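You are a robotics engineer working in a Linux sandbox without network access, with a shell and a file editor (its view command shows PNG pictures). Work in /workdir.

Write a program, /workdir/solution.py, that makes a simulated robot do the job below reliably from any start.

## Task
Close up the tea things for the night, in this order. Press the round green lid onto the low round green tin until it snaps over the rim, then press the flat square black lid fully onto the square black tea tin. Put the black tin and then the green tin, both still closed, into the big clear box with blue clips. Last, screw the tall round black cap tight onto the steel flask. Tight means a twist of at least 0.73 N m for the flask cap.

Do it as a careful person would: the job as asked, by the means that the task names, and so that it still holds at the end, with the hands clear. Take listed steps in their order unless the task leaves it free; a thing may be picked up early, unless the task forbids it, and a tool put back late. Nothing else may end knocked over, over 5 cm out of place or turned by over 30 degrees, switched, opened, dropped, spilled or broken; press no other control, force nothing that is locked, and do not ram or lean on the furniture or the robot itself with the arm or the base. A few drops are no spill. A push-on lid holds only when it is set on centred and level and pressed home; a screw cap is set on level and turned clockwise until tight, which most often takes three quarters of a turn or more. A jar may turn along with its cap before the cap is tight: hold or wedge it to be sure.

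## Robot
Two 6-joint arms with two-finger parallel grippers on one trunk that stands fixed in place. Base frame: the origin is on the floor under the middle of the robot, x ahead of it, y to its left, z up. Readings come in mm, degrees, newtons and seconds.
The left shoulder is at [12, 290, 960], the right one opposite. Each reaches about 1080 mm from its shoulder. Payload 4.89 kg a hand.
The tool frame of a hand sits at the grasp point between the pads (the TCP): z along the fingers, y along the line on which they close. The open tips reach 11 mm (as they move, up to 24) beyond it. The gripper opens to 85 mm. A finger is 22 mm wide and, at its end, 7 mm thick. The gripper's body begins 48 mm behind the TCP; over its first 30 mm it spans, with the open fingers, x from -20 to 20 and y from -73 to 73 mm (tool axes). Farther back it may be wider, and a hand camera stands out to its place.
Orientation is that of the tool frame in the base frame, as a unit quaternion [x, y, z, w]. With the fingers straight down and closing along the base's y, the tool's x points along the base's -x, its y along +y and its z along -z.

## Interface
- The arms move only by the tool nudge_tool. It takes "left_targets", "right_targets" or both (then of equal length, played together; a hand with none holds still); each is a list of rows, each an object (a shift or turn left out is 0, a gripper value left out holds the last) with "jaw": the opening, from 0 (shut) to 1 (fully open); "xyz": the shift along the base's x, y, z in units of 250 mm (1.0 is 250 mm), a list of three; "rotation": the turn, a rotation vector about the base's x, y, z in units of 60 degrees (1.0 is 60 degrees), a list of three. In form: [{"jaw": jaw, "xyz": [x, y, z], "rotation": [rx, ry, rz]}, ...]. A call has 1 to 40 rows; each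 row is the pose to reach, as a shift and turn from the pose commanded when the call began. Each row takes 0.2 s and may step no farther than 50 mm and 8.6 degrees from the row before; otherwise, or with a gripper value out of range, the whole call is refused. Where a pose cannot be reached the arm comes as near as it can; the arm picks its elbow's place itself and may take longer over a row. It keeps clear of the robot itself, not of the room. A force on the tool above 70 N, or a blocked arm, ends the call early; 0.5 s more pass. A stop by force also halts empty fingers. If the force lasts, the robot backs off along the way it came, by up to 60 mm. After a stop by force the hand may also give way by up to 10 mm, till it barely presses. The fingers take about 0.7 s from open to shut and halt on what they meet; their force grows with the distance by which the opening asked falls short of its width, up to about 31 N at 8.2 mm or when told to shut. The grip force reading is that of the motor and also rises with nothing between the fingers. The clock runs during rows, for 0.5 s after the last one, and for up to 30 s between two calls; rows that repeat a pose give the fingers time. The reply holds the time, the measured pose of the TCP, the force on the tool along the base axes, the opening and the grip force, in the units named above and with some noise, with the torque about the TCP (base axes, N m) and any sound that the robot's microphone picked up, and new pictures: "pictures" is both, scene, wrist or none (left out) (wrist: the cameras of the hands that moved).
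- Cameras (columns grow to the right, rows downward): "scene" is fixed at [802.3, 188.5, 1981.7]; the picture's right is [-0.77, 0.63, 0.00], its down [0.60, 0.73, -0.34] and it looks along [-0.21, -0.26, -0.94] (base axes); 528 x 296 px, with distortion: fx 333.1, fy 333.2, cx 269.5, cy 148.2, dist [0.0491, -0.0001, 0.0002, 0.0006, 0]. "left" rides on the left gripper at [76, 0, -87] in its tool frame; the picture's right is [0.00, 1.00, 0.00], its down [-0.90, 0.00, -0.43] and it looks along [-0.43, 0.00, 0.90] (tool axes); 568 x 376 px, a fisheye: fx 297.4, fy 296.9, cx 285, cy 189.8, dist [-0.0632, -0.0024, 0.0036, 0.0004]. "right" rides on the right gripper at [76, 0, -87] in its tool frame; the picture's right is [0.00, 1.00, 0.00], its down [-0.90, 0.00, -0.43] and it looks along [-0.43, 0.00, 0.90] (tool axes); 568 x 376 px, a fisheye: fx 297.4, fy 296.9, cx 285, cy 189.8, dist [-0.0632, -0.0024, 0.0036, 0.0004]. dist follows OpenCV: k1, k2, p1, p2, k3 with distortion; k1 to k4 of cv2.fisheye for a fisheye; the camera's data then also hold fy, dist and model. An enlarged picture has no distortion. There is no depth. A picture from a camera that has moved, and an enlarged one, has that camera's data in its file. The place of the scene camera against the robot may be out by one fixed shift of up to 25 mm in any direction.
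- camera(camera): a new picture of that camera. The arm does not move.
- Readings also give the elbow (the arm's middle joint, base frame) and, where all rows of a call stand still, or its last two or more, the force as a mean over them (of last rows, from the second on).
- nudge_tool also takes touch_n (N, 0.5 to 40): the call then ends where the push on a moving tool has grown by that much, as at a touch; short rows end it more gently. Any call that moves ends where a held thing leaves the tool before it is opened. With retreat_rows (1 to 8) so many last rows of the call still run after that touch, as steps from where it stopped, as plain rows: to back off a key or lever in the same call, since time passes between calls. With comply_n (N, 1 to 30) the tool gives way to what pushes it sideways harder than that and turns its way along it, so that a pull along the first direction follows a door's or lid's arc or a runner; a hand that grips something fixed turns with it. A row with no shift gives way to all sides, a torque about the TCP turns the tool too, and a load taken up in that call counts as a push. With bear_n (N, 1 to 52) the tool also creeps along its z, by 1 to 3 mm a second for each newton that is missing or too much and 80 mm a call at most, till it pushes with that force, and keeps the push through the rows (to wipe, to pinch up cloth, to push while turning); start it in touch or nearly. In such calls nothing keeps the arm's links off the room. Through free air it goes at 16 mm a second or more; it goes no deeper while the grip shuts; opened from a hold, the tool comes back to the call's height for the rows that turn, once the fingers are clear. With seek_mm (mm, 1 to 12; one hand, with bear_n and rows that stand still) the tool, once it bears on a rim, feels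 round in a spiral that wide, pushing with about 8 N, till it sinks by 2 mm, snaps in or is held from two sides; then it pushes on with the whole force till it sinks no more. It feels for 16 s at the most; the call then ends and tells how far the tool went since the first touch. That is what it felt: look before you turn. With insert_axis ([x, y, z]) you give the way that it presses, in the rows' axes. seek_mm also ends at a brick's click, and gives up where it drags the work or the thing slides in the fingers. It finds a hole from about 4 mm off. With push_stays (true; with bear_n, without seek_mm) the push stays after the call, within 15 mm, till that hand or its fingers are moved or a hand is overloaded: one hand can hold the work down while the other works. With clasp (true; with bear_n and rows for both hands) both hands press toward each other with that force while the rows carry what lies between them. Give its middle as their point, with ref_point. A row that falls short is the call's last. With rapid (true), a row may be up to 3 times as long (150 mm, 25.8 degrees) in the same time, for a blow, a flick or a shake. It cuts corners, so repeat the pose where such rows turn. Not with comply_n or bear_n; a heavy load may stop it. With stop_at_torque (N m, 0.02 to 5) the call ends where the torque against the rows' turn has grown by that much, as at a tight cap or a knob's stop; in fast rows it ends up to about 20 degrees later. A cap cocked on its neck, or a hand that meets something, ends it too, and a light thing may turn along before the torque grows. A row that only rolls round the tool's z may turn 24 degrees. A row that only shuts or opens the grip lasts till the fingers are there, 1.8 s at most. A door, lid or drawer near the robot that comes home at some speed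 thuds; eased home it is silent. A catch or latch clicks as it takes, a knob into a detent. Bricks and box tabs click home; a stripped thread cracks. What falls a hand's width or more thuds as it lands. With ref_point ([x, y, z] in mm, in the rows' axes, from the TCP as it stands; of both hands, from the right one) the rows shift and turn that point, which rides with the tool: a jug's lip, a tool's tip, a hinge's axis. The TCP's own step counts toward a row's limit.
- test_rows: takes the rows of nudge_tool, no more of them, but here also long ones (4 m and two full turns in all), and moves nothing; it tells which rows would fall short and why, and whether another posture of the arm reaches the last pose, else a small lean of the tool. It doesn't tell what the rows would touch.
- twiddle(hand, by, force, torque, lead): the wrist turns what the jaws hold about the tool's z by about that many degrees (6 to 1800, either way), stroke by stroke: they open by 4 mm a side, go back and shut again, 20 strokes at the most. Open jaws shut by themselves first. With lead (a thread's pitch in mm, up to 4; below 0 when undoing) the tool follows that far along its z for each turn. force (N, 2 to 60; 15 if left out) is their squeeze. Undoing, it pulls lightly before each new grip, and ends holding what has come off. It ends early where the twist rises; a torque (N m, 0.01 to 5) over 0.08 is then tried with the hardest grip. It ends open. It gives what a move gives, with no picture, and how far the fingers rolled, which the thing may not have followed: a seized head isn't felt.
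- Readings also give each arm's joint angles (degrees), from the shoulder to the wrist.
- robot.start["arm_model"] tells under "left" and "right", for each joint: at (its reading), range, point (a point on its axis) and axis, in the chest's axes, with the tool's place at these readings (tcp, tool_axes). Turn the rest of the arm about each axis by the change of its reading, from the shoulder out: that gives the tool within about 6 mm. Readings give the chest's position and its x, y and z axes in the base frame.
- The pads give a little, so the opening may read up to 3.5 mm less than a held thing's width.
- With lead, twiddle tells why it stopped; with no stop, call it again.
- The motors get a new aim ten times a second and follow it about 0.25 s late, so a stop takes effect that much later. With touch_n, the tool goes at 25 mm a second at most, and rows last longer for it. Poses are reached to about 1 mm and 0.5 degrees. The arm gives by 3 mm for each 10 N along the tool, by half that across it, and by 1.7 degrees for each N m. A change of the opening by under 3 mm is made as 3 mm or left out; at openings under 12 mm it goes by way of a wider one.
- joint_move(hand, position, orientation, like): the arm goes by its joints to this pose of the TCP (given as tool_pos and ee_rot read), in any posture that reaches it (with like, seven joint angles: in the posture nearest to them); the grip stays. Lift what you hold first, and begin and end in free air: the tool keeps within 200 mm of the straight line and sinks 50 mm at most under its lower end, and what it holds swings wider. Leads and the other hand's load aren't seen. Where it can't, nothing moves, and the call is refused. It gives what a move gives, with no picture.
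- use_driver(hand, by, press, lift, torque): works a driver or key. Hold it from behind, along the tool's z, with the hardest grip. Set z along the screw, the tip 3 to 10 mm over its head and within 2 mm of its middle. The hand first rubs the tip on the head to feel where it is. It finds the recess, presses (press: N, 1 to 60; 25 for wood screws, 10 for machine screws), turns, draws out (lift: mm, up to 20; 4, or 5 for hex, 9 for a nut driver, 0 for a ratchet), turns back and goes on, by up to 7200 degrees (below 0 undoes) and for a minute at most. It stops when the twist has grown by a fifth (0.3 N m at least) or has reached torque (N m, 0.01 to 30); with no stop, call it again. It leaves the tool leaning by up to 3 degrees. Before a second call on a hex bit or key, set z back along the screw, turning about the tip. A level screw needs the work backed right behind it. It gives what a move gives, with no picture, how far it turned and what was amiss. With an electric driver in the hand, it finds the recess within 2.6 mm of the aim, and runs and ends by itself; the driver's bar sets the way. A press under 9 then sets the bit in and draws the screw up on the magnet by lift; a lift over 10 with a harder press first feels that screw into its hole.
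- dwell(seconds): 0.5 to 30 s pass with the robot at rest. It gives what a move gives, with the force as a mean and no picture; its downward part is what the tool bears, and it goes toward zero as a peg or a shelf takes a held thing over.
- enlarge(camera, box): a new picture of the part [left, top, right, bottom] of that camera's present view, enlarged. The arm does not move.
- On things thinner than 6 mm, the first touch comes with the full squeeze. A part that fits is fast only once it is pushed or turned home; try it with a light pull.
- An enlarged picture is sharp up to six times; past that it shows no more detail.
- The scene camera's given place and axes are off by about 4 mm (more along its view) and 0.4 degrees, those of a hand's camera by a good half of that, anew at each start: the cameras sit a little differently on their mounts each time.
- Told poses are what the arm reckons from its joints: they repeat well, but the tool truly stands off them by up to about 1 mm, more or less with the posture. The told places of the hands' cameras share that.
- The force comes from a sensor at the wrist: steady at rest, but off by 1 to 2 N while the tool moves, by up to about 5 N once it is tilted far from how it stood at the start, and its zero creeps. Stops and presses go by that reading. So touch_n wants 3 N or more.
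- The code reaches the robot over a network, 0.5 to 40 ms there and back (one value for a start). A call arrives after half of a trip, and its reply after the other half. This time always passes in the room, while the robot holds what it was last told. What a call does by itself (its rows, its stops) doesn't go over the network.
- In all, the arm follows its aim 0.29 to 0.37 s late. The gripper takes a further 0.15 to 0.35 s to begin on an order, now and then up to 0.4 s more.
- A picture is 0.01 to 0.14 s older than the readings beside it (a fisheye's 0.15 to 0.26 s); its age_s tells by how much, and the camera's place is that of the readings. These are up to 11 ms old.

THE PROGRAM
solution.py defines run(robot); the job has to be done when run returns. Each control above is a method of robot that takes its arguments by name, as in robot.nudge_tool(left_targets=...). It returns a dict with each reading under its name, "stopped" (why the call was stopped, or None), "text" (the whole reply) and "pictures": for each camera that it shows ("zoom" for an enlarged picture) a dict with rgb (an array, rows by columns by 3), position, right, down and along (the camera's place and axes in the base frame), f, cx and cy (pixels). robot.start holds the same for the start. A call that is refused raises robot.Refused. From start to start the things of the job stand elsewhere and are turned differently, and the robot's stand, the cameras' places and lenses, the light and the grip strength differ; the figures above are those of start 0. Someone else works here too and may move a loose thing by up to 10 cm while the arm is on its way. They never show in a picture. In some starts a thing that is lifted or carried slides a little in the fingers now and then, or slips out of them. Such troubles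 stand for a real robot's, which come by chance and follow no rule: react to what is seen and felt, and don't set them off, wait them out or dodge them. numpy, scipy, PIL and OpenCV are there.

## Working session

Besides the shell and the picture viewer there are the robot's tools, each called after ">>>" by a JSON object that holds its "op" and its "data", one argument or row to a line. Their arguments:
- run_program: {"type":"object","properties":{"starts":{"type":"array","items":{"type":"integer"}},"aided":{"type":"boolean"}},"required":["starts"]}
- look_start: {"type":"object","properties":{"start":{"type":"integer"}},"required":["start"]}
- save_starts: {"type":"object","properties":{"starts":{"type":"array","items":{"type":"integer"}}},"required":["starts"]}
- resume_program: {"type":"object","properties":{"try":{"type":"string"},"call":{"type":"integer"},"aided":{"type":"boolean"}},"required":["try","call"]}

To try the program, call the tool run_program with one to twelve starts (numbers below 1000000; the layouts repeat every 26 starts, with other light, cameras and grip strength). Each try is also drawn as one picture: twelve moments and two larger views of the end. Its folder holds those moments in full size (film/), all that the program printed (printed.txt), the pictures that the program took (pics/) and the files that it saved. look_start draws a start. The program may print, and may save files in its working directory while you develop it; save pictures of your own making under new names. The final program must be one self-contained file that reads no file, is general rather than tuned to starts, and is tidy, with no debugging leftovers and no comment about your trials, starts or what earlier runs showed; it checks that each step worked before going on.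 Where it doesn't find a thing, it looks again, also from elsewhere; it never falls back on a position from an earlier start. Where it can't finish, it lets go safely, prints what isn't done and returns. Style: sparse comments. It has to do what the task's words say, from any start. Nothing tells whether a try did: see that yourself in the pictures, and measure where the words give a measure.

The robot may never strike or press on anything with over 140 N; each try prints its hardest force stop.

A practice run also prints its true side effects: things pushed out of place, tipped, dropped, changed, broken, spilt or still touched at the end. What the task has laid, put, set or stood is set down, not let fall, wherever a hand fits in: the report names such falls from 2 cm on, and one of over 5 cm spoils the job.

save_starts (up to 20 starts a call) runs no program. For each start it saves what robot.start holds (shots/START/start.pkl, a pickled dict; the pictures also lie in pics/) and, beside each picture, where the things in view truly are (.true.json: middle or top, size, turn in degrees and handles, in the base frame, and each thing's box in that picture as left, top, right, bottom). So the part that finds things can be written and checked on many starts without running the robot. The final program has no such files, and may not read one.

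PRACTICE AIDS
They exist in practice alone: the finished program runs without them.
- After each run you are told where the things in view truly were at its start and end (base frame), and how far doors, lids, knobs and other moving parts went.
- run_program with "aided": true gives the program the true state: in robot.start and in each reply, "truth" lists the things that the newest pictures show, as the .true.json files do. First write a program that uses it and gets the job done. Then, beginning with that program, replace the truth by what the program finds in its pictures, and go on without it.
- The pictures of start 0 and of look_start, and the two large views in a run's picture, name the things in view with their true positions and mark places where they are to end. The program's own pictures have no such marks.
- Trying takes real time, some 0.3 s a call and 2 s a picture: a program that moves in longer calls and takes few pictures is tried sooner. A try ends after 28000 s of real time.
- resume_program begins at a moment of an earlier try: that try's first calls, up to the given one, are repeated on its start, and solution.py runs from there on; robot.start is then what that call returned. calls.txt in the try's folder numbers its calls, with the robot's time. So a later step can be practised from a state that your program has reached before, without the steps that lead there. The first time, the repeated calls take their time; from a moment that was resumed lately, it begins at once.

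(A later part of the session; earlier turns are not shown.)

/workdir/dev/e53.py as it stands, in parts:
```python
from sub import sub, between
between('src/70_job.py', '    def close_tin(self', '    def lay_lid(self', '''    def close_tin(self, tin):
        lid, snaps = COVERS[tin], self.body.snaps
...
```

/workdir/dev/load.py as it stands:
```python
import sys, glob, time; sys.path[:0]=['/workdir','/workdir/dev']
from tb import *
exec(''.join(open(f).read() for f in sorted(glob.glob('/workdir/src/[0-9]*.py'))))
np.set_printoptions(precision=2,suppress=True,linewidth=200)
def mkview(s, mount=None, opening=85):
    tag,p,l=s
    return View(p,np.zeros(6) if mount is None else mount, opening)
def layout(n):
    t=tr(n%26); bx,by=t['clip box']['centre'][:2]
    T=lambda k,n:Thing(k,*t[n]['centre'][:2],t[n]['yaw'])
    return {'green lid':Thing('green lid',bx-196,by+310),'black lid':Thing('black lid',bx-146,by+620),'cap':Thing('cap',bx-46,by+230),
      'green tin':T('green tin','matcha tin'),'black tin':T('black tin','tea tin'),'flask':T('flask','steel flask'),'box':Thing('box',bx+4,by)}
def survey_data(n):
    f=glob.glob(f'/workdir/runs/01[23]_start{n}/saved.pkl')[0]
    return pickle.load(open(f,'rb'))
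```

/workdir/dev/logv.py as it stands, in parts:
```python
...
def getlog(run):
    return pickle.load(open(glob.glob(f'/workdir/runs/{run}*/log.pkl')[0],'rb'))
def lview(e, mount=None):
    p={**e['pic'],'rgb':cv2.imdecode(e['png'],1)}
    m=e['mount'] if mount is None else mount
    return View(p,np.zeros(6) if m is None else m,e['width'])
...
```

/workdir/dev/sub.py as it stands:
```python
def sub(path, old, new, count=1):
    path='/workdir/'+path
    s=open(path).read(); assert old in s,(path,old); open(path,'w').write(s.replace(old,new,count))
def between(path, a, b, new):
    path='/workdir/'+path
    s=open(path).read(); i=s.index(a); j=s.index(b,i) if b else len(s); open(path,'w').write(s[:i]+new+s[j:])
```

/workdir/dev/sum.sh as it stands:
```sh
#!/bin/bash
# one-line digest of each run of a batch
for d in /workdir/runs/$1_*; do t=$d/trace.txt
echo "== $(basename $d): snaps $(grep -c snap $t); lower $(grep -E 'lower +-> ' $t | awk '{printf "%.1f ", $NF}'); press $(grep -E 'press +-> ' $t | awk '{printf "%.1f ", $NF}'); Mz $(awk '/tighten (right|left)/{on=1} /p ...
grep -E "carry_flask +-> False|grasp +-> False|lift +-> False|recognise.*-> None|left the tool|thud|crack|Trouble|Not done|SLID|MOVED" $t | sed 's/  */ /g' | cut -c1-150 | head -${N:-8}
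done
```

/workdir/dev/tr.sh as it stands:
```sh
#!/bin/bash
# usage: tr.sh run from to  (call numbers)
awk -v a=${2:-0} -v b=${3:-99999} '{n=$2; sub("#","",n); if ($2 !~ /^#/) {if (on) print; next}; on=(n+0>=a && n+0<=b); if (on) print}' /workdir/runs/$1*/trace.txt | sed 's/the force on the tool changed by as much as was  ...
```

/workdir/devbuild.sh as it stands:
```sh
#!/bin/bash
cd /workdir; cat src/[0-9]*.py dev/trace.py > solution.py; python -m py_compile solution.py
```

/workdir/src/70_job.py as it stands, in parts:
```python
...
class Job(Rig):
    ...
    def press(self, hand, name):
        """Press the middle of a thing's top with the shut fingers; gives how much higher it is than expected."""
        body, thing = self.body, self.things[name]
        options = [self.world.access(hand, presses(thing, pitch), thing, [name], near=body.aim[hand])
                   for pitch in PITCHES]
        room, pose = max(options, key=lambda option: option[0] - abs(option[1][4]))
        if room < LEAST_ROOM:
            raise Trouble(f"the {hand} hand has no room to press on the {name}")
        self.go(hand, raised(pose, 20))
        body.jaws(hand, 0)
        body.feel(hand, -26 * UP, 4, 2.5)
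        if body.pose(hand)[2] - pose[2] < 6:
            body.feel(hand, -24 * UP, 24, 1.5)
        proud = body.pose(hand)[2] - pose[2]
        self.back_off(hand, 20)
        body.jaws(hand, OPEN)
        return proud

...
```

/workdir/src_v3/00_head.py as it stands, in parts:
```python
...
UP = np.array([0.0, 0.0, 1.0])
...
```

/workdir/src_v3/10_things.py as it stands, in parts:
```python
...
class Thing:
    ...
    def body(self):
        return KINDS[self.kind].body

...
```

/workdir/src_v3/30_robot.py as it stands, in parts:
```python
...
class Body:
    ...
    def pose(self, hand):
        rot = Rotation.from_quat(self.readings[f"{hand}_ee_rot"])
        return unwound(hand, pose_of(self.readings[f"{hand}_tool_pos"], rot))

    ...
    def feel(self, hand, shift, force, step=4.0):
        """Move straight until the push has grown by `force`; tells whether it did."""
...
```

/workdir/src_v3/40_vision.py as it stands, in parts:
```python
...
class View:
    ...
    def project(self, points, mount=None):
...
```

View /workdir/runs/032_start123/film.png

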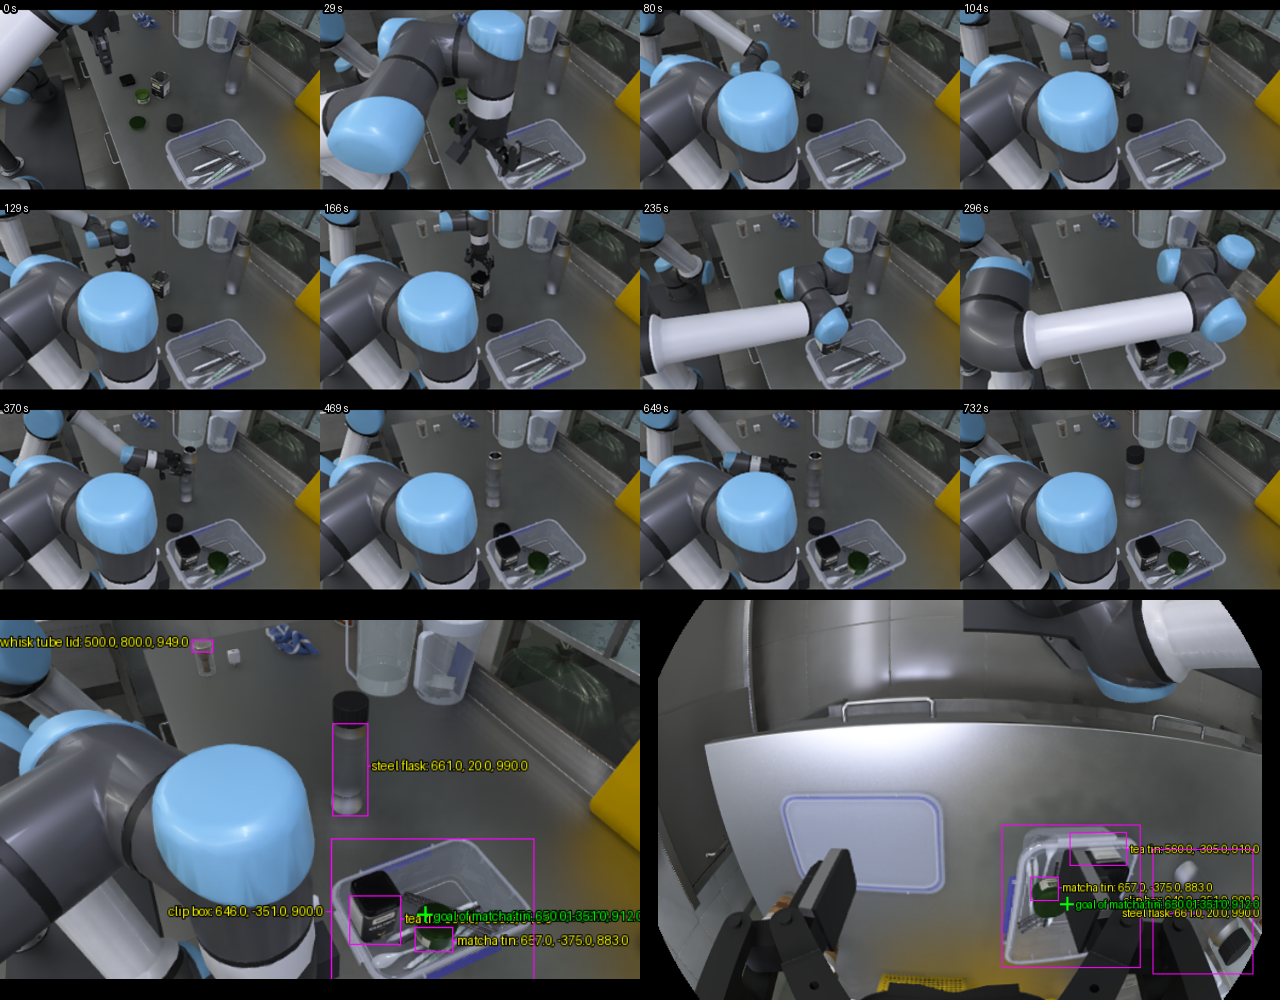

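```bash
cd /workdir/dev; python - <<'E'
from sub import *
sub('src/70_job.py','''        body.feel(hand, -26 * UP, 4, 2.5)
        if body.pose(hand)[2] - pose[2] < 6:
''','''        if body.feel(hand, -28 * UP, 4, 2.5) and body.pose(hand)[2] - pose[2] < 6:
''')
E
cd ..; W=150 dev/tr.sh 031_start115 52 115 | grep -v "q0.[0-5]" | head -70
```

```text
 122.5 #52 . pic14 left at [676.3, 369.8, 944.5, 0.3, 0.2, 0.2] 
 122.5 #52 . fit black lid [650.72, 369.27, 867.43, 0.51] q0.94
 122.5 #52 recognise View black lid False -> black lid(650.7,369.3,y0.5,f850.0)
 122.5 #52 grasp left black lid [650.7, 369.3, 863.0, 0.5, 0.0, 0.0] 28 4
 128.8 #56 . left [650.6, 369.6, 863.2, 0.3, 0.2, 0.2] w84.8 g0.1 F[-0.8, -0.8, 1.3] Mz0.02 
 130.5 #57 . left [650.6, 369.6, 863.2, 0.3, 0.2, 0.2] w81.5 g28.9 F[-0.7, -0.6, 1.1] Mz0.01 
 130.5 #57 grasp -> True
 130.5 #57 lift left black lid 30
 132.6 #58 lift -> True
 132.6 #58 fetch -> left
 132.6 #58 set_on left black tin 5 [651.3, 369.5, 894.0, 0.4, -0.1, 0.0]
 136.6 #60 . pic15 left at [909.8, 458.1, 1071.1, -39.0, 11.9, 0.4] 
 136.6 #60 . fit black lid [3.29, 0.0, -0.0, -0.0] q0.77
 136.6 #60 . fit black lid [3.31, 0.0, -0.0, -0.0] q0.77
 136.6 #60 . fit black lid [3.34, 0.0, -0.0, -0.01] q0.79
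 136.6 #60 SLID black lid [0.0, -0.0, 3.3] tilt 0.0
 136.6 #60 . fit black tin [881.31, 479.61, 962.34, -45.62] q0.99
 136.6 #60 recognise View black tin False -> black tin(881.3,479.6,y-45.6,f850.0)
 136.6 #60 hover left black lid(881.3,479.6,y-45.6,f948.0) black tin [651.3, 369.5, 894.0, 0.4, -0.1, 0.0]
 141.2 #62 . pic16 left at [880.2, 479.5, 993.7, 44.2, 0.4, 0.3] 
 141.2 #62 . fit black lid [3.91, 0.0, 0.0, -0.17] q0.67
 141.2 #62 . fit black lid [3.94, 0.0, 0.0, -0.16] q0.67
 141.2 #62 . fit black lid [3.97, 0.0, 0.0, -0.15] q0.66
 142.8 #63 hover -> [881.2, 479.5, 965.1, 44.2, 0.2, 0.2]
 142.8 #63 lower left [881.2, 479.5, 965.1, 44.2, 0.2, 0.2]
 146.3 #66 . left [881.6, 479.7, 984.0, 44.2, -0.1, 0.1] w81.5 g29.0 F[-0.2, 0.2, 0.3] Mz0.01 
 148.5 #67 . left [881.5, 479.8, 979.8, 44.2, -0.0, 0.3] w81.5 g29.0 F[-0.1, -0.7, 1.9] Mz0.01 row 8: TOUCH
 148.5 #67 lower -> 14.69
 148.5 #68 . pic17 left at [881.5, 479.8, 979.8, 44.2, -0.0, 0.3] 
 148.5 #68 . fit black lid [4.08, 0.0, 0.0, -0.18] q0.67
 148.5 #68 . fit black lid [4.1, 0.0, 0.0, -0.17] q0.67
 150.1 #69 lower left [880.3, 478.6, 965.3, 44.2, 0.2, 0.2]
 156.8 #74 . left [880.5, 478.2, 980.0, 44.2, 0.4, 0.4] w81.5 g29.4 F[0.2, -0.7, 1.6] Mz0.0 row 9: TOUCH
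 156.8 #74 lower -> 14.73
 156.8 #75 . pic18 left at [880.5, 478.2, 980.0, 44.2, 0.4, 0.4] 
 156.8 #75 . fit black lid [4.14, 0.0, 0.0, -0.17] q0.63
 156.8 #75 . fit black lid [4.18, 0.0, 0.0, -0.16] q0.61
 158.4 #76 lower left [882.1, 480.4, 965.3, 44.2, 0.2, 0.2]
 165.0 #81 . left [882.6, 480.2, 979.8, 44.2, -0.2, 0.2] w81.5 g28.3 F[0.6, -0.2, 1.4] Mz-0.01 row 8: TOUCH
 165.0 #81 lower -> 14.46
 165.0 #82 . pic19 left at [882.6, 480.2, 979.8, 44.2, -0.2, 0.2] 
 165.0 #82 . fit black lid [3.7, 0.0, 0.0, 0.04] q0.65
 165.0 #82 . fit black lid [3.73, 0.0, 0.0, 0.04] q0.65
 166.6 #83 lower left [880.3, 480.5, 964.9, 44.2, 0.2, 0.2]
 170.9 #86 . left [880.4, 480.3, 979.8, 44.2, 0.0, 0.1] w81.5 g29.0 F[-0.2, -0.3, 1.6] Mz-0.01 row 8: TOUCH
 170.9 #86 lower -> 14.90
 170.9 #87 . pic20 left at [880.4, 480.3, 979.8, 44.2, 0.0, 0.1] 
 170.9 #87 . fit black lid [3.79, 0.0, 0.0, -0.12] q0.64
 170.9 #87 . fit black lid [3.82, 0.0, 0.0, -0.12] q0.64
 172.5 #88 lower left [882.1, 478.6, 965.0, 44.2, 0.2, 0.2]
 178.9 #93 . left [881.7, 479.4, 979.8, 44.2, 0.4, 0.4] w81.5 g29.0 F[-0.4, -0.4, 1.1] Mz0.01 row 8: TOUCH
 178.9 #93 lower -> 14.81
 178.9 #94 . pic21 left at [881.7, 479.4, 979.8, 44.2, 0.4, 0.4] 
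 178.9 #94 . fit black lid [3.9, 0.0, 0.0, -0.07] q0.67
 178.9 #94 . fit black lid [3.93, 0.0, 0.0, -0.07] q0.66
 180.5 #95 lower left [879.4, 479.6, 965.1, 44.2, 0.2, 0.2]
 187.1 #100 . left [879.3, 479.0, 979.5, 43.9, 0.4, -0.0] w81.5 g28.8 F[-0.4, -0.3, 1.2] Mz-0.01 row 8: TOUCH
 187.1 #100 lower -> 14.40
 187.1 #101 . pic22 left at [879.3, 479.0, 979.5, 43.9, 0.4, -0.0] 
 187.1 #101 . fit black lid [3.59, 0.0, 0.0, 0.03] q0.65
 187.1 #101 . fit black lid [3.61, 0.0, 0.0, 0.03] q0.65
 188.7 #102 lower left [883.0, 479.5, 964.8, 44.2, 0.2, 0.2]
 193.1 #105 . left [882.4, 479.4, 979.7, 44.0, 0.1, 0.6] w81.5 g29.2 F[0.2, -0.2, 1.5] Mz-0.01 row 8: TOUCH
 193.1 #105 lower -> 14.91
 193.1 #106 . pic23 left at [882.4, 479.4, 979.7, 44.0, 0.1, 0.6] 
 193.1 #106 . fit black lid [3.47, 0.0, 0.0, -0.04] q0.67
 193.1 #106 . fit black lid [3.49, 0.0, 0.0, -0.04] q0.65
 194.7 #107 lower left [881.2, 481.4, 964.7, 44.2, 0.2, 0.2]
 203.5 #112 . left [880.9, 481.1, 966.5, 43.9, -0.3, 0.4] w81.5 g28.7 F[-0.1, 0.0, 1.8] Mz0.0 row 19: TOUCH
 203.5 #112 lower -> 1.83
```

```bash
cd /workdir; python - <<'E'
import pickle
L=pickle.load(open('dev/layouts.pkl','rb'))
print(L[11])
E
W=170 dev/tr.sh 031_start115 0 58 | grep "fit\|pic\|calib" | head -40; W=170 dev/tr.sh 031_start115 112 135 | head -30; for d in runs/021* runs/022* runs/023* runs/031*; do awk -v d=$(basename $d) '/set_on /{if(n>1)print d,name,n; n=0; name=$4" "$5" "$6} /lower +->/{n++} /leave|tighten|make_safe/{if(n>1)print d,name,n; n=-100}' $d/trace.txt; done
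```

```text
{'green lid': {'kind': 'green lid', 'x': 600.0, 'y': 60.0, 'yaw': 0.0, 'foot': 850.0}, 'black lid': {'kind': 'black lid', 'x': 650.0, 'y': 370.0, 'yaw': 0.0, 'foot': 850.0}, 'cap': {'kind': 'cap', 'x': 750.0, 'y': -20.0, 'yaw': 0.0, 'foot': 850.0}, 'green tin': {'kind': 'green tin', 'x': 505.0, 'y': 297.0, 'yaw': -8.0, 'foot': 850.0}, 'black tin': {'kind': 'black tin', 'x': 881.0, 'y': 481.0, 'yaw': 44.0, 'foot': 850.0}, 'flask': {'kind': 'flask', 'x': 873.0, 'y': 194.0, 'yaw': -42.0, 'foot': 850.0}, 'box': {'kind': 'box', 'x': 800.0, 'y': -250.0, 'yaw': 0.0, 'foot': 850.0}}
 11.8 #4 . pic0 right at [429.8, -229.9, 1300.2, -0.1, -0.1, -0.1] 
 14.6 #6 . pic1 right at [680.3, -210.4, 1299.8, -0.1, 14.9, 0.0] 
 24.1 #9 . pic2 right at [789.3, -120.1, 1339.9, 164.9, -35.0, 0.2] 
 34.5 #13 . pic3 left at [430.2, 229.8, 1299.9, -0.2, 0.0, -0.1] 
 37.3 #15 . pic4 left at [680.2, 210.1, 1299.7, -0.0, 14.9, 0.1] 
 47.3 #18 . pic5 left at [789.7, 119.9, 1339.5, -165.2, -35.1, -0.1] 
 47.3 #18 calibrate left
 61.2 #21 . pic6 left at [681.2, 373.2, 945.6, 8.1, -0.1, -0.1] 
 61.2 #21 . fit black lid [651.09, 369.35, 867.67, 0.46] q0.97
 65.5 #23 . pic7 left at [643.1, 403.7, 976.8, 103.2, 11.8, 0.0] 
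 70.1 #25 . pic8 left at [685.1, 374.1, 1041.2, 8.1, -11.9, -0.1] 
 74.3 #27 . pic9 left at [653.0, 343.2, 945.5, -86.8, 0.2, 0.2] 
 74.3 #27 . fit black lid [650.73, 368.98, 0.25, 0.03, -0.02, 0.03, 0.3, 0.32, 0.31] q0.96
 78.0 #29 . pic10 left at [629.8, 50.3, 940.2, -15.3, -0.1, 0.1] 
 78.0 #29 . fit green lid [600.43, 58.98, 862.34, 0.0] q1.00
 90.0 #35 . pic11 left at [542.4, 285.3, 1002.9, -15.2, 11.7, -0.1] 
 90.0 #35 . fit green lid [-0.61, 0.0, -0.0, -0.28] q0.71
 90.0 #35 . fit green lid [-0.57, 0.0, -0.0, -0.25] q0.74
 90.0 #35 . fit green lid [-0.52, 0.0, -0.0, -0.22] q0.77
 90.0 #35 . fit green tin [505.52, 296.34, 893.61, 0.0] q0.81
 92.3 #37 . pic12 left at [505.8, 296.6, 923.1, -15.3, 0.2, 0.1] 
 92.3 #37 . fit green lid [-0.68, 0.0, -0.0, -0.09] q0.73
 106.8 #44 . pic13 left at [530.8, 289.5, 974.9, -15.3, -0.3, -0.3] 
 106.8 #44 . fit closed green tin [505.39, 295.88, 897.22, 0.0] q0.98
 122.5 #52 . pic14 left at [676.3, 369.8, 944.5, 0.3, 0.2, 0.2] 
 122.5 #52 . fit black lid [650.72, 369.27, 867.43, 0.51] q0.94
 203.5 #112 . left [880.9, 481.1, 966.5, 43.9, -0.3, 0.4] w81.5 g28.7 F[-0.1, 0.0, 1.8] Mz0.0 row 19: TOUCH
 203.5 #112 lower -> 1.83
 205.5 #113 . left [881.0, 480.9, 966.4, 44.1, -0.3, 0.4] w81.5 g28.7 F[-0.5, -0.3, 3.1] Mz0.0 row 7: TOUCH
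 205.5 #113 leave left
 207.2 #114 . left [881.3, 480.9, 965.5, 44.1, -0.3, 0.4] w85.1 g0.1 F[-0.3, -0.1, 0.9] Mz0.01 
 209.1 #115 lay_lid -> left
 210.8 #117 . pic24 left at [900.0, 498.8, 1044.1, 44.0, 0.4, -0.0] 
 210.8 #117 . fit closed black tin [881.14, 479.77, 965.83, -45.9] q0.97
 210.8 #117 recognise View black tin False -> closed black tin(881.1,479.8,y-45.9,f850.0)
 210.8 #117 press left black tin
 214.9 #119 . left [880.7, 480.1, 1010.1, 45.1, 0.3, 0.0] w0.0 g23.1 F[-0.3, 0.3, 0.3] Mz0.02 
 217.5 #120 . left [881.0, 480.1, 991.1, 45.1, 0.3, 0.0] w0.0 g19.3 F[-0.5, -0.8, 2.2] Mz0.01 row 11: TOUCH
 220.5 #121 . left [881.0, 480.2, 990.2, 45.1, 0.6, -0.3] w0.0 g19.1 F[-0.7, -0.6, 4.6] Mz0.01 snap row 13: TOUCH
 224.6 #123 . left [881.2, 480.3, 1009.1, 45.1, 0.5, -0.1] w85.1 g0.0 F[0.0, -0.5, -0.1] Mz-0.01 
 224.6 #123 press -> 0.20
 224.6 #123 stow_tin black tin
 229.1 #124 study_box right
 229.1 #124 calibrate right
 234.2 #126 . pic25 right at [775.1, -14.6, 972.2, 20.4, 0.1, -0.0] 
 234.2 #126 . fit cap [755.01, -21.16, 895.1, 0.0] q0.99
 234.2 #126 recognise View cap False -> cap(755.0,-21.2,y0.0,f850.0)
 238.5 #128 . pic26 right at [739.9, 10.8, 1003.6, 115.5, 11.9, 0.1] 
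 242.7 #130 . pic27 right at [751.1, -22.3, 1070.9, 20.4, 0.3, -0.2] 
 246.6 #132 . pic28 right at [761.5, -46.5, 972.4, -74.3, 0.1, -0.2] 
 246.6 #132 . fit cap [750.04, -20.97, 0.0, -0.14, -0.22, -0.02, -1.36, 3.8, 1.16] q0.98
 252.4 #134 . pic29 right at [804.4, -274.9, 1142.3, 90.2, 0.2, 0.1] 
 252.4 #134 . fit box(799.2,-250.8,y0.1,f850.0) q0.90
 252.4 #134 recognise View box False -> box(799.2,-250.8,y0.1,f850.0)
021_start0 left green tin 3
021_start13 left black tin 3
021_start67 right green tin 5
022_start25 left black tin 4
022_start25 right flask 8 2
023_start107 right flask 8 2
023_start109 left black tin 2
031_start115 left black tin 8
031_start122 left black tin 2
031_start123 right flask 8 9
031_start123 right flask 8 9
```

```bash
cd /workdir; ./devbuild.sh; awk 'length>120' src/*.py | wc -l
```

```text
0
```

>>> {"op": "run_program", "data": {
  "starts": [124,125,126,127,128,129,130,131,132,133,134,135]
}}

```text
start 124: the program ran to its end; ended at 552 s after 281 calls; force stops 0; side effects: none; picture: runs/033_start124/film.png
truly, at the start (base frame, mm): matcha tin middle [720.0, 121.0, 872.0], turned 11.0 degrees; tea tin middle [795.0, 411.0, 906.0], turned -47.0 degrees; clip box middle [796.0, -250.0, 900.0], turned -90.0 degrees; steel flask middle [965.0, 193.0, 990.0], turned 3.0 degrees; lid middle [650.0, 370.0, 859.0], turned -90.0 degrees
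truly, at the end (base frame, mm): matcha tin middle [805.0, -273.0, 883.0], turned 86.0 degrees; tea tin middle [711.0, -206.0, 910.0], turned -179.0 degrees; clip box middle [796.0, -250.0, 900.0], turned -90.0 degrees; steel flask middle [969.0, 192.0, 990.0], turned 7.0 degrees
truly, parts that move: left box clip turns from 0 (shut) to 198 (open) degrees: 196.7 at the start, 196.7 to 196.7 on the way, 196.7 at the end; right box clip turns from 0 (shut) to 198 (open) degrees: 196.7 at the start, 196.7 to 196.7 on the way, 196.7 at the end; middle bench drawer slides from 0 (shut) to 340 (open) mm: 0 at the start, 0 to 0 on the way, 0 at the end; left bench drawer slides from 0 (shut) to 340 (open) mm: 0 at the start, 0 to 0 on the way, 0 at the end
[552s #281] Done.
[552s #281] cpu 23s pictures 39

start 125: the program ran to its end; ended at 521 s after 272 calls; force stops 0; side effects: none; picture: runs/033_start125/film.png
truly, at the start (base frame, mm): matcha tin middle [480.0, 284.0, 872.0], turned -83.0 degrees; tea tin middle [795.0, 416.0, 906.0], turned -176.0 degrees; clip box middle [746.0, -300.0, 900.0], turned -90.0 degrees; steel flask middle [934.0, 182.0, 990.0], turned 24.0 degrees
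truly, at the end (base frame, mm): matcha tin middle [757.0, -323.0, 883.0], turned -23.0 degrees; tea tin middle [661.0, -254.0, 910.0], turned 90.0 degrees; clip box middle [746.0, -300.0, 900.0], turned -90.0 degrees; steel flask middle [934.0, 182.0, 990.0], turned 24.0 degrees
truly, parts that move: left box clip turns from 0 (shut) to 198 (open) degrees: 196.7 at the start, 196.7 to 196.7 on the way, 196.7 at the end; right box clip turns from 0 (shut) to 198 (open) degrees: 196.7 at the start, 196.7 to 196.7 on the way, 196.7 at the end; middle bench drawer slides from 0 (shut) to 340 (open) mm: 0 at the start, 0 to 0 on the way, 0 at the end; left bench drawer slides from 0 (shut) to 340 (open) mm: 0 at the start, 0 to 0 on the way, 0 at the end
[521s #272] Done.
[521s #272] cpu 27s pictures 39

start 126: the program ran to its end; ended at 534 s after 277 calls; force stops 0; side effects: none; picture: runs/033_start126/film.png
truly, at the start (base frame, mm): matcha tin middle [544.0, 83.0, 872.0], turned 169.0 degrees; tea tin middle [816.0, 100.0, 906.0], turned 78.0 degrees; clip box middle [746.0, -350.0, 900.0], turned -90.0 degrees; steel flask middle [1009.0, 147.0, 990.0], turned 160.0 degrees
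truly, at the end (base frame, mm): matcha tin middle [755.0, -375.0, 883.0], turned -116.0 degrees; tea tin middle [662.0, -304.0, 910.0], turned 90.0 degrees; clip box middle [746.0, -350.0, 900.0], turned -90.0 degrees; steel flask middle [1008.0, 148.0, 990.0], turned 157.0 degrees
truly, parts that move: left box clip turns from 0 (shut) to 198 (open) degrees: 196.7 at the start, 196.7 to 196.7 on the way, 196.7 at the end; middle bench drawer slides from 0 (shut) to 340 (open) mm: 0 at the start, 0 to 0 on the way, 0 at the end; left bench drawer slides from 0 (shut) to 340 (open) mm: 0 at the start, 0 to 0 on the way, 0 at the end; right box clip turns from 0 (shut) to 198 (open) degrees: 196.7 at the start, 196.7 to 196.7 on the way, 196.7 at the end
[534s #277] Done.
[534s #277] cpu 23s pictures 39

start 127: the program ran to its end; ended at 849 s after 401 calls; force stops 0; side effects: none; picture: runs/033_start127/film.png
truly, at the start (base frame, mm): matcha tin middle [671.0, 234.0, 872.0], turned 128.0 degrees; tea tin middle [776.0, 482.0, 906.0], turned 106.0 degrees; clip box middle [746.0, -250.0, 900.0], turned -90.0 degrees; steel flask middle [970.0, -97.0, 990.0], turned 95.0 degrees; matcha tin lid middle [550.0, 60.0, 856.0], turned -90.0 degrees
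truly, at the end (base frame, mm): matcha tin middle [758.0, -273.0, 883.0], turned 98.0 degrees; tea tin middle [664.0, -205.0, 910.0], turned -1.0 degrees; clip box middle [746.0, -250.0, 900.0], turned -90.0 degrees; steel flask middle [972.0, -98.0, 990.0], turned 92.0 degrees
truly, parts that move: left box clip turns from 0 (shut) to 198 (open) degrees: 196.7 at the start, 196.7 to 196.7 on the way, 196.7 at the end; right box clip turns from 0 (shut) to 198 (open) degrees: 196.7 at the start, 196.7 to 196.7 on the way, 196.7 at the end
[487s #240] Trouble: the right arm was stopped in row 9 (right hand): the held thing left the tool; the commanded pose is now the measured one.
[593s #281] Trouble: the cap is nowhere to be seen.
[690s #317] Trouble: the cap is nowhere to be seen.
[849s #401] Not done: screwing the cap onto the flask.
[849s #401] cpu 46s pictures 69

start 128: the program ran to its end; ended at 517 s after 256 calls; force stops 0; side effects: none; picture: runs/033_start128/film.png
truly, at the start (base frame, mm): matcha tin middle [648.0, 255.0, 872.0], turned -57.0 degrees; tea tin middle [834.0, 355.0, 906.0], turned 68.0 degrees; clip box middle [746.0, -250.0, 900.0], turned -90.0 degrees; steel flask middle [780.0, 141.0, 990.0], turned -20.0 degrees; matcha tin lid middle [550.0, 60.0, 856.0], turned -90.0 degrees
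truly, at the end (base frame, mm): matcha tin middle [754.0, -274.0, 883.0], turned -57.0 degrees; tea tin middle [661.0, -203.0, 910.0], turned 1.0 degrees; clip box middle [746.0, -250.0, 900.0], turned -90.0 degrees; steel flask middle [781.0, 142.0, 990.0], turned -23.0 degrees
truly, parts that move: left box clip turns from 0 (shut) to 198 (open) degrees: 196.7 at the start, 196.7 to 196.7 on the way, 196.7 at the end; right box clip turns from 0 (shut) to 198 (open) degrees: 196.7 at the start, 196.7 to 196.7 on the way, 196.7 at the end
[517s #256] Done.
[517s #256] cpu 25s pictures 43

start 129: the program ran to its end; ended at 553 s after 273 calls; force stops 0; side effects: none; picture: runs/033_start129/film.png
truly, at the start (base frame, mm): matcha tin middle [409.0, 319.0, 872.0], turned -172.0 degrees; tea tin middle [812.0, 380.0, 906.0], turned -131.0 degrees; clip box middle [696.0, -300.0, 900.0], turned -90.0 degrees; steel flask middle [874.0, 235.0, 990.0], turned -89.0 degrees; matcha tin lid middle [500.0, 10.0, 856.0], turned -90.0 degrees
truly, at the end (base frame, mm): matcha tin middle [707.0, -324.0, 883.0], turned -127.0 degrees; tea tin middle [611.0, -255.0, 910.0], turned 91.0 degrees; clip box middle [696.0, -300.0, 900.0], turned -90.0 degrees; steel flask middle [875.0, 234.0, 990.0], turned -106.0 degrees
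truly, parts that move: left box clip turns from 0 (shut) to 198 (open) degrees: 196.7 at the start, 196.7 to 196.7 on the way, 196.7 at the end; right box clip turns from 0 (shut) to 198 (open) degrees: 196.7 at the start, 196.7 to 196.7 on the way, 196.7 at the end; middle bench drawer slides from 0 (shut) to 340 (open) mm: 0 at the start, 0 to 0 on the way, 0 at the end; left bench drawer slides from 0 (shut) to 340 (open) mm: 0 at the start, 0 to 0 on the way, 0 at the end
[553s #273] Done.
[553s #273] cpu 26s pictures 39

start 130: the program ran to its end; ended at 563 s after 279 calls; force stops 0; side effects: none; picture: runs/033_start130/film.png
truly, at the start (base frame, mm): matcha tin middle [563.0, 86.0, 872.0], turned -176.0 degrees; tea tin middle [753.0, 196.0, 906.0], turned 65.0 degrees; clip box middle [796.0, -350.0, 900.0], turned -90.0 degrees; steel flask middle [939.0, -90.0, 990.0], turned 61.0 degrees
truly, at the end (base frame, mm): matcha tin middle [804.0, -373.0, 883.0], turned -101.0 degrees; tea tin middle [711.0, -304.0, 910.0], turned 90.0 degrees; clip box middle [796.0, -350.0, 900.0], turned -90.0 degrees; steel flask middle [939.0, -91.0, 990.0], turned 51.0 degrees
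truly, parts that move: left box clip turns from 0 (shut) to 198 (open) degrees: 196.7 at the start, 196.7 to 196.7 on the way, 196.7 at the end; middle bench drawer slides from 0 (shut) to 340 (open) mm: 0 at the start, 0 to 0 on the way, 0 at the end; right box clip turns from 0 (shut) to 198 (open) degrees: 196.7 at the start, 196.7 to 196.7 on the way, 196.7 at the end
[563s #279] Done.
[563s #279] cpu 25s pictures 41

start 131: the program ran to its end; ended at 512 s after 253 calls; force stops 0; side effects: none; picture: runs/033_start131/film.png
truly, at the start (base frame, mm): matcha tin middle [516.0, 189.0, 872.0], turned -163.0 degrees; tea tin middle [773.0, 457.0, 906.0], turned -29.0 degrees; clip box middle [696.0, -300.0, 900.0], turned -90.0 degrees; steel flask middle [837.0, 8.0, 990.0], turned 176.0 degrees; lid middle [550.0, 320.0, 859.0], turned -90.0 degrees
truly, at the end (base frame, mm): matcha tin middle [709.0, -323.0, 883.0], turned -103.0 degrees; tea tin middle [609.0, -255.0, 910.0], turned -90.0 degrees; clip box middle [696.0, -300.0, 900.0], turned -90.0 degrees; steel flask middle [839.0, 7.0, 990.0], turned 173.0 degrees
truly, parts that move: left box clip turns from 0 (shut) to 198 (open) degrees: 196.7 at the start, 196.7 to 196.7 on the way, 196.7 at the end; right box clip turns from 0 (shut) to 198 (open) degrees: 196.7 at the start, 196.7 to 196.7 on the way, 196.7 at the end; middle bench drawer slides from 0 (shut) to 340 (open) mm: 0 at the start, 0 to 0 on the way, 0 at the end
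[512s #253] Done.
[512s #253] cpu 24s pictures 39

start 132: the program ran to its end; ended at 551 s after 279 calls; force stops 0; side effects: none; picture: runs/033_start132/film.png
truly, at the start (base frame, mm): matcha tin middle [588.0, 125.0, 872.0], turned 170.0 degrees; tea tin middle [734.0, 266.0, 906.0], turned 30.0 degrees; clip box middle [746.0, -300.0, 900.0], turned -90.0 degrees; steel flask middle [992.0, 124.0, 990.0], turned 136.0 degrees; matcha tin lid middle [550.0, 10.0, 856.0], turned -90.0 degrees
truly, at the end (base frame, mm): matcha tin middle [756.0, -326.0, 883.0], turned 65.0 degrees; tea tin middle [660.0, -257.0, 910.0], turned -91.0 degrees; clip box middle [746.0, -300.0, 900.0], turned -90.0 degrees; steel flask middle [993.0, 123.0, 990.0], turned 127.0 degrees
truly, parts that move: left box clip turns from 0 (shut) to 198 (open) degrees: 196.7 at the start, 196.7 to 196.7 on the way, 196.7 at the end; right box clip turns from 0 (shut) to 198 (open) degrees: 196.7 at the start, 196.7 to 196.7 on the way, 196.7 at the end
[551s #279] Done.
[551s #279] cpu 23s pictures 39

start 133: the program ran to its end; ended at 566 s after 299 calls; force stops 0; side effects: none; picture: runs/033_start133/film.png
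truly, at the start (base frame, mm): matcha tin middle [497.0, 200.0, 872.0], turned -100.0 degrees; tea tin middle [731.0, 336.0, 906.0], turned -26.0 degrees; clip box middle [746.0, -300.0, 900.0], turned -90.0 degrees; steel flask middle [994.0, 52.0, 990.0], turned -5.0 degrees; lid middle [600.0, 320.0, 859.0], turned -90.0 degrees; matcha tin lid middle [550.0, 10.0, 856.0], turned -90.0 degrees
truly, at the end (base frame, mm): matcha tin middle [755.0, -324.0, 883.0], turned -39.0 degrees; tea tin middle [661.0, -255.0, 910.0], turned -90.0 degrees; clip box middle [746.0, -300.0, 900.0], turned -90.0 degrees; steel flask middle [995.0, 53.0, 990.0], turned -5.0 degrees
truly, parts that move: left box clip turns from 0 (shut) to 198 (open) degrees: 196.7 at the start, 196.7 to 196.7 on the way, 196.7 at the end; right box clip turns from 0 (shut) to 198 (open) degrees: 196.7 at the start, 196.7 to 196.7 on the way, 196.7 at the end; middle bench drawer slides from 0 (shut) to 340 (open) mm: 0 at the start, 0 to 0 on the way, 0 at the end; left bench drawer slides from 0 (shut) to 340 (open) mm: 0 at the start, 0 to 0 on the way, 0 at the end
[566s #299] Done.
[566s #299] cpu 27s pictures 43

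start 134: the program ran to its end; ended at 537 s after 274 calls; force stops 0; side effects: none; picture: runs/033_start134/film.png
truly, at the start (base frame, mm): matcha tin middle [568.0, 69.0, 872.0], turned 169.0 degrees; tea tin middle [785.0, 203.0, 906.0], turned 172.0 degrees; clip box middle [596.0, -300.0, 900.0], turned -90.0 degrees; steel flask middle [916.0, -68.0, 990.0], turned 98.0 degrees; left box clip middle [600.0, -187.0, 922.0], turned to 196.7 degrees (shut 0.0, open 198.0); right box clip middle [600.0, -414.0, 922.0], turned to 196.7 degrees (shut 0.0, open 198.0); china spoon middle [528.0, -336.0, 859.0], turned 178.0 degrees; paper-wrapped straw middle [622.0, -299.0, 857.0], turned 0.0 degrees; black straw middle [647.0, -302.0, 864.0], turned -52.0 degrees; matcha tin lid middle [400.0, 10.0, 856.0], turned -90.0 degrees; black straw middle [633.0, -313.0, 857.0], turned 2.0 degrees; flask cap middle [550.0, -70.0, 873.0], turned -90.0 degrees; black straw middle [660.0, -300.0, 864.0], turned -51.0 degrees; paper-wrapped straw middle [625.0, -343.0, 857.0], turned 11.0 degrees; lid middle [450.0, 320.0, 859.0], turned -90.0 degrees; black straw middle [669.0, -293.0, 864.0], turned -50.0 degrees
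truly, at the end (base frame, mm): matcha tin middle [604.0, -324.0, 883.0], turned -116.0 degrees; tea tin middle [512.0, -255.0, 910.0], turned 89.0 degrees; clip box middle [596.0, -300.0, 900.0], turned -90.0 degrees; steel flask middle [918.0, -69.0, 990.0], turned 99.0 degrees; whisk tube lid middle [450.0, 850.0, 949.0], turned -90.0 degrees
truly, parts that move: left box clip turns from 0 (shut) to 198 (open) degrees: 196.7 at the start, 196.7 to 196.7 on the way, 196.7 at the end; right box clip turns from 0 (shut) to 198 (open) degrees: 196.7 at the start, 196.7 to 196.7 on the way, 196.7 at the end; middle bench drawer slides from 0 (shut) to 340 (open) mm: 0 at the start, 0 to 0 on the way, 0 at the end
[537s #274] Done.
[537s #274] cpu 34s pictures 39

start 135: the program ran to its end; ended at 574 s after 290 calls; force stops 0; side effects: none; picture: runs/033_start135/film.png
truly, at the start (base frame, mm): matcha tin middle [608.0, 137.0, 872.0], turned -92.0 degrees; tea tin middle [603.0, -2.0, 906.0], turned 57.0 degrees; clip box middle [646.0, -350.0, 900.0], turned -90.0 degrees; steel flask middle [982.0, -71.0, 990.0], turned 55.0 degrees; matcha tin lid middle [450.0, -40.0, 856.0], turned -90.0 degrees; lid middle [500.0, 270.0, 859.0], turned -90.0 degrees
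truly, at the end (base frame, mm): matcha tin middle [654.0, -374.0, 883.0], turned -17.0 degrees; tea tin middle [562.0, -305.0, 910.0], turned 90.0 degrees; clip box middle [646.0, -350.0, 900.0], turned -90.0 degrees; steel flask middle [982.0, -71.0, 990.0], turned 52.0 degrees
truly, parts that move: left box clip turns from 0 (shut) to 198 (open) degrees: 196.7 at the start, 196.7 to 196.7 on the way, 196.7 at the end; right box clip turns from 0 (shut) to 198 (open) degrees: 196.7 at the start, 196.7 to 196.7 on the way, 196.7 at the end
[574s #290] Done.
[574s #290] cpu 26s pictures 41
```

```bash
cd /workdir; dev/sum.sh 033; W=170 dev/tr.sh 033_start127 228 282 | head -50
```

```text
== 033_start124: snaps 2; lower 1.4 1.4 -2.6 7.2 2.6 ; press -1.2 -0.9 ; Mz 0.93
 240.5 #113 SLID black tin [1.3, 0.0, 2.8] tilt 0.0
== 033_start125: snaps 2; lower 0.6 1.2 0.6 7.3 2.5 ; press -0.2 0.1 ; Mz 0.96
== 033_start126: snaps 2; lower 1.0 1.4 0.7 6.8 2.6 ; press -0.3 0.1 ; Mz 0.94
 227.8 #107 recognise View box -> None
== 033_start127: snaps 2; lower 1.0 1.8 0.6 7.3 ; press 0.4 2.0 ; Mz 
 486.9 #240 . right [700.5, -21.4, 1107.5, 180.1, -0.2, 0.1] w0.0 g21.3 F[-0.5, 0.6, -0.4] Mz-0.02 thud row 9 (right hand): the held thing left the to
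Trouble: the right arm was stopped in row 9 (right hand): the held thing left the tool; the commanded pose is now the measured one.
Trouble: the cap is nowhere to be seen.
Trouble: the cap is nowhere to be seen.
Not done: screwing the cap onto the flask.
== 033_start128: snaps 2; lower 0.9 14.8 14.8 14.9 15.1 1.2 -2.5 7.4 2.6 ; press -0.8 1.0 ; Mz 1.1
 256.0 #124 SLID black tin [0.5, -0.0, 2.6] tilt 0.0
== 033_start129: snaps 2; lower 0.6 1.5 0.8 7.1 4.9 ; press -0.5 0.0 ; Mz 1.01
== 033_start130: snaps 2; lower 0.9 1.5 0.8 6.8 4.4 ; press -0.1 0.4 ; Mz 0.97
 233.8 #107 recognise View box -> None
 476.3 #230 carry_flask -> False
== 033_start131: snaps 2; lower 0.8 1.2 0.6 6.9 5.3 ; press 0.1 1.7 ; Mz 0.97
 417.0 #201 SLID cap [-0.0, 0.0, -2.7] tilt 0.0
== 033_start132: snaps 2; lower 1.1 1.8 0.5 7.1 3.0 ; press 0.0 0.4 ; Mz 0.97
== 033_start133: snaps 2; lower 0.8 13.9 14.8 1.7 0.4 7.1 5.1 ; press -0.6 -0.3 ; Mz 0.99
 130.6 #63 recognise View black tin False -> None
 134.7 #65 SLID black lid [0.0, 0.0, 9.9] tilt 0.0
 134.7 #65 MOVED black tin 67
 137.9 #67 SLID black lid [0.0, 0.0, -3.1] tilt 0.0
== 033_start134: snaps 2; lower 1.1 1.7 0.1 6.7 3.0 ; press -0.8 -0.1 ; Mz 1.08
== 033_start135: snaps 2; lower 1.0 1.4 0.1 7.0 2.6 ; press -0.5 -0.1 ; Mz 1.1
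 137.9 #62 SLID black lid [0.0, 0.0, 4.1] tilt 0.0
 357.9 #168 carry_flask -> False
 460.4 #228 . left [599.0, 60.8, 1046.4, -21.8, 75.9, -0.6] w77.2 g25.3 F[-0.7, 1.9, -6.5] Mz-0.16 row 11: TOUCH
 460.4 #228 renew_grip left
 462.2 #229 . left [599.0, 60.9, 1046.4, -21.4, 75.9, -0.9] w85.2 g0.1 F[-0.8, 1.9, -3.7] Mz-0.12 
 466.2 #231 . left [598.5, 60.4, 1045.5, -21.8, 75.9, -0.6] w77.2 g25.4 F[-1.0, 1.5, -0.7] Mz-0.17 
 466.2 #231 carry_flask -> True
 466.2 #231 take right cap 0 [600.0, 60.0, 0.0, 188.9, 0.0, 0.0]
 466.2 #231 grip_from_above right cap 0 [600.0, 60.0, 0.0, 188.9, 0.0, 0.0]
 473.3 #234 . pic36 right at [691.1, -21.5, 975.7, 179.6, 11.8, 0.2] 
 473.3 #234 . fit cap [701.06, -20.85, 894.38, -0.0] q1.00
 473.3 #234 recognise View cap False -> cap(701.1,-20.8,y0.0,f850.0)
 473.3 #234 grasp right cap [701.1, -20.8, 880.0, 180.0, 0.0, 0.0] 39 4
 479.0 #237 . right [700.7, -21.2, 879.7, 180.1, -0.3, -0.1] w85.2 g0.0 F[-1.1, 0.5, 0.3] Mz-0.02 
 481.6 #238 . right [700.5, -21.3, 879.9, 180.1, -0.3, 0.0] w74.8 g25.9 F[-0.4, 0.2, 0.1] Mz-0.01 
 481.6 #238 grasp -> True
 481.6 #238 lift right cap 30
 483.8 #239 lift -> True
 483.8 #239 set_on right flask 8 [600.0, 60.0, 0.0, 188.9, 0.0, 0.0]
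 486.9 #240 . right [700.5, -21.4, 1107.5, 180.1, -0.2, 0.1] w0.0 g21.3 F[-0.5, 0.6, -0.4] Mz-0.02 thud row 9: the held thing left the tool
Trouble: the right arm was stopped in row 9: the held thing left the tool; the commanded pose is now the measured one.
 486.9 #240 make_safe 
 488.6 #241 . left [598.6, 60.7, 1045.6, -21.8, 75.9, -0.6] w85.2 g0.0 F[-0.9, 2.1, -3.1] Mz-0.15 
 493.3 #243 . right [700.5, -21.4, 1107.5, 180.1, -0.2, 0.1] w85.2 g0.1 F[-0.4, 0.6, -0.2] Mz-0.02 
 508.0 #247 survey (box,cap,flask) (box,cap,flask)
 511.2 #249 . pic37 right at [429.8, -229.7, 1299.8, 0.0, 0.1, -0.1] 
 514.0 #251 . pic38 right at [679.9, -209.5, 1300.2, 0.1, 15.1, -0.3] 
 523.5 #254 . pic39 right at [790.1, -120.4, 1339.8, 165.0, -34.8, -0.1] 
 534.0 #258 . pic40 left at [429.7, 230.1, 1299.9, -0.0, 0.1, 0.1] 
 536.8 #260 . pic41 left at [680.1, 210.3, 1299.8, 0.1, 15.1, 0.1] 
 546.2 #263 . pic42 left at [790.0, 120.5, 1340.1, -165.2, -34.9, -0.2] 
 546.2 #263 identify (View,View,View,View,View,View) (box,cap,flask) 0.40 -> {box(751.0,-252.0,y0.0,f850.0), flask(601.0,60.0,y0.0,f850.0)}
 559.4 #267 . pic43 right at [560.1, -399.5, 1329.8, 40.2, 10.1, -0.0] 
 562.8 #269 . pic44 right at [559.9, -19.5, 1330.1, 0.4, 19.8, -0.1] 
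 571.2 #272 . pic45 right at [720.2, -299.4, 1350.1, 149.9, -30.0, -0.0] 
 580.9 #276 . pic46 left at [560.3, 400.2, 1330.0, -40.0, 10.1, 0.0] 
 584.3 #278 . pic47 left at [559.8, 20.3, 1330.4, -0.0, 20.1, 0.1] 
 592.6 #281 . pic48 left at [720.0, 299.9, 1349.8, -150.0, -30.1, 0.0] 
 592.6 #281 identify [..] (box,cap,flask) 0.25 -> {flask(601.0,60.0,y0.0,f850.0), box(751.0,-252.0,y0.0,f850.0)}
Trouble: the cap is nowhere to be seen.
 592.6 #281 make_safe 
```

View /workdir/runs/033_start127/film.png

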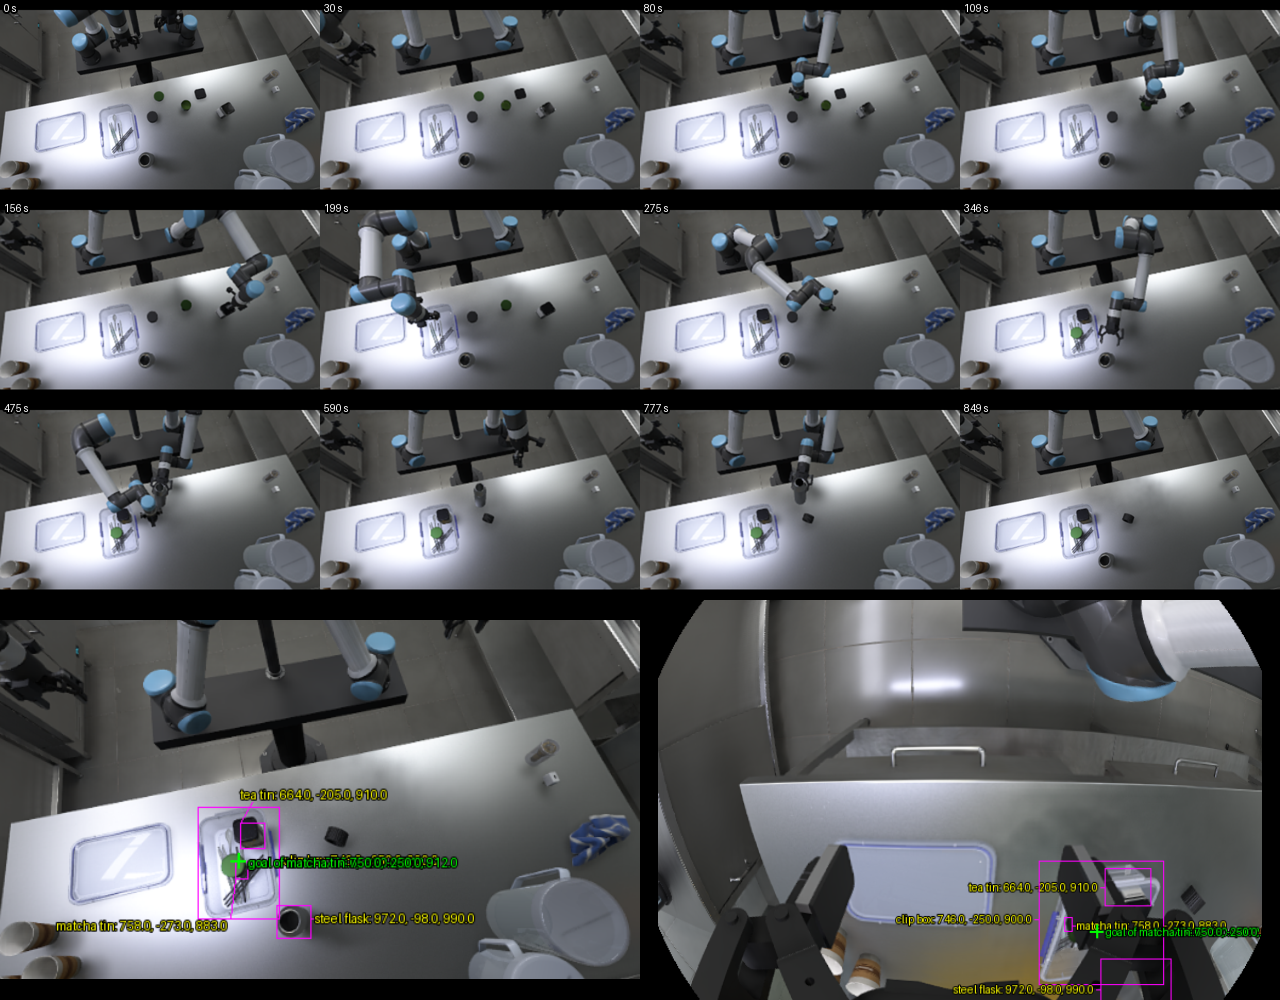

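```bash
cd /workdir/dev; rm -f ../pics/a.png; python - <<'E'
from logv import *
L=getlog('033_start127')
ims=[]
for i in range(37,49):
    v=lview(L[i]); p=v.project(np.array([760,70,887.]))
    im=np.pad(v.camera['rgb'],((200,200),(200,200),(0,0))); x,y=np.int32(np.clip(p,[-100,-100],[660,470]))+200
    ims.append(cv2.resize(im[y-70:y+70,x-70:x+70],None,fx=1.5,fy=1.5,interpolation=cv2.INTER_CUBIC))
im=np.concatenate([np.concatenate(ims[:6],1),np.concatenate(ims[6:],1)],0)
from PIL import Image
Image.fromarray(im).save('/workdir/pics/a.png')
E
```

```text
(no output)
```

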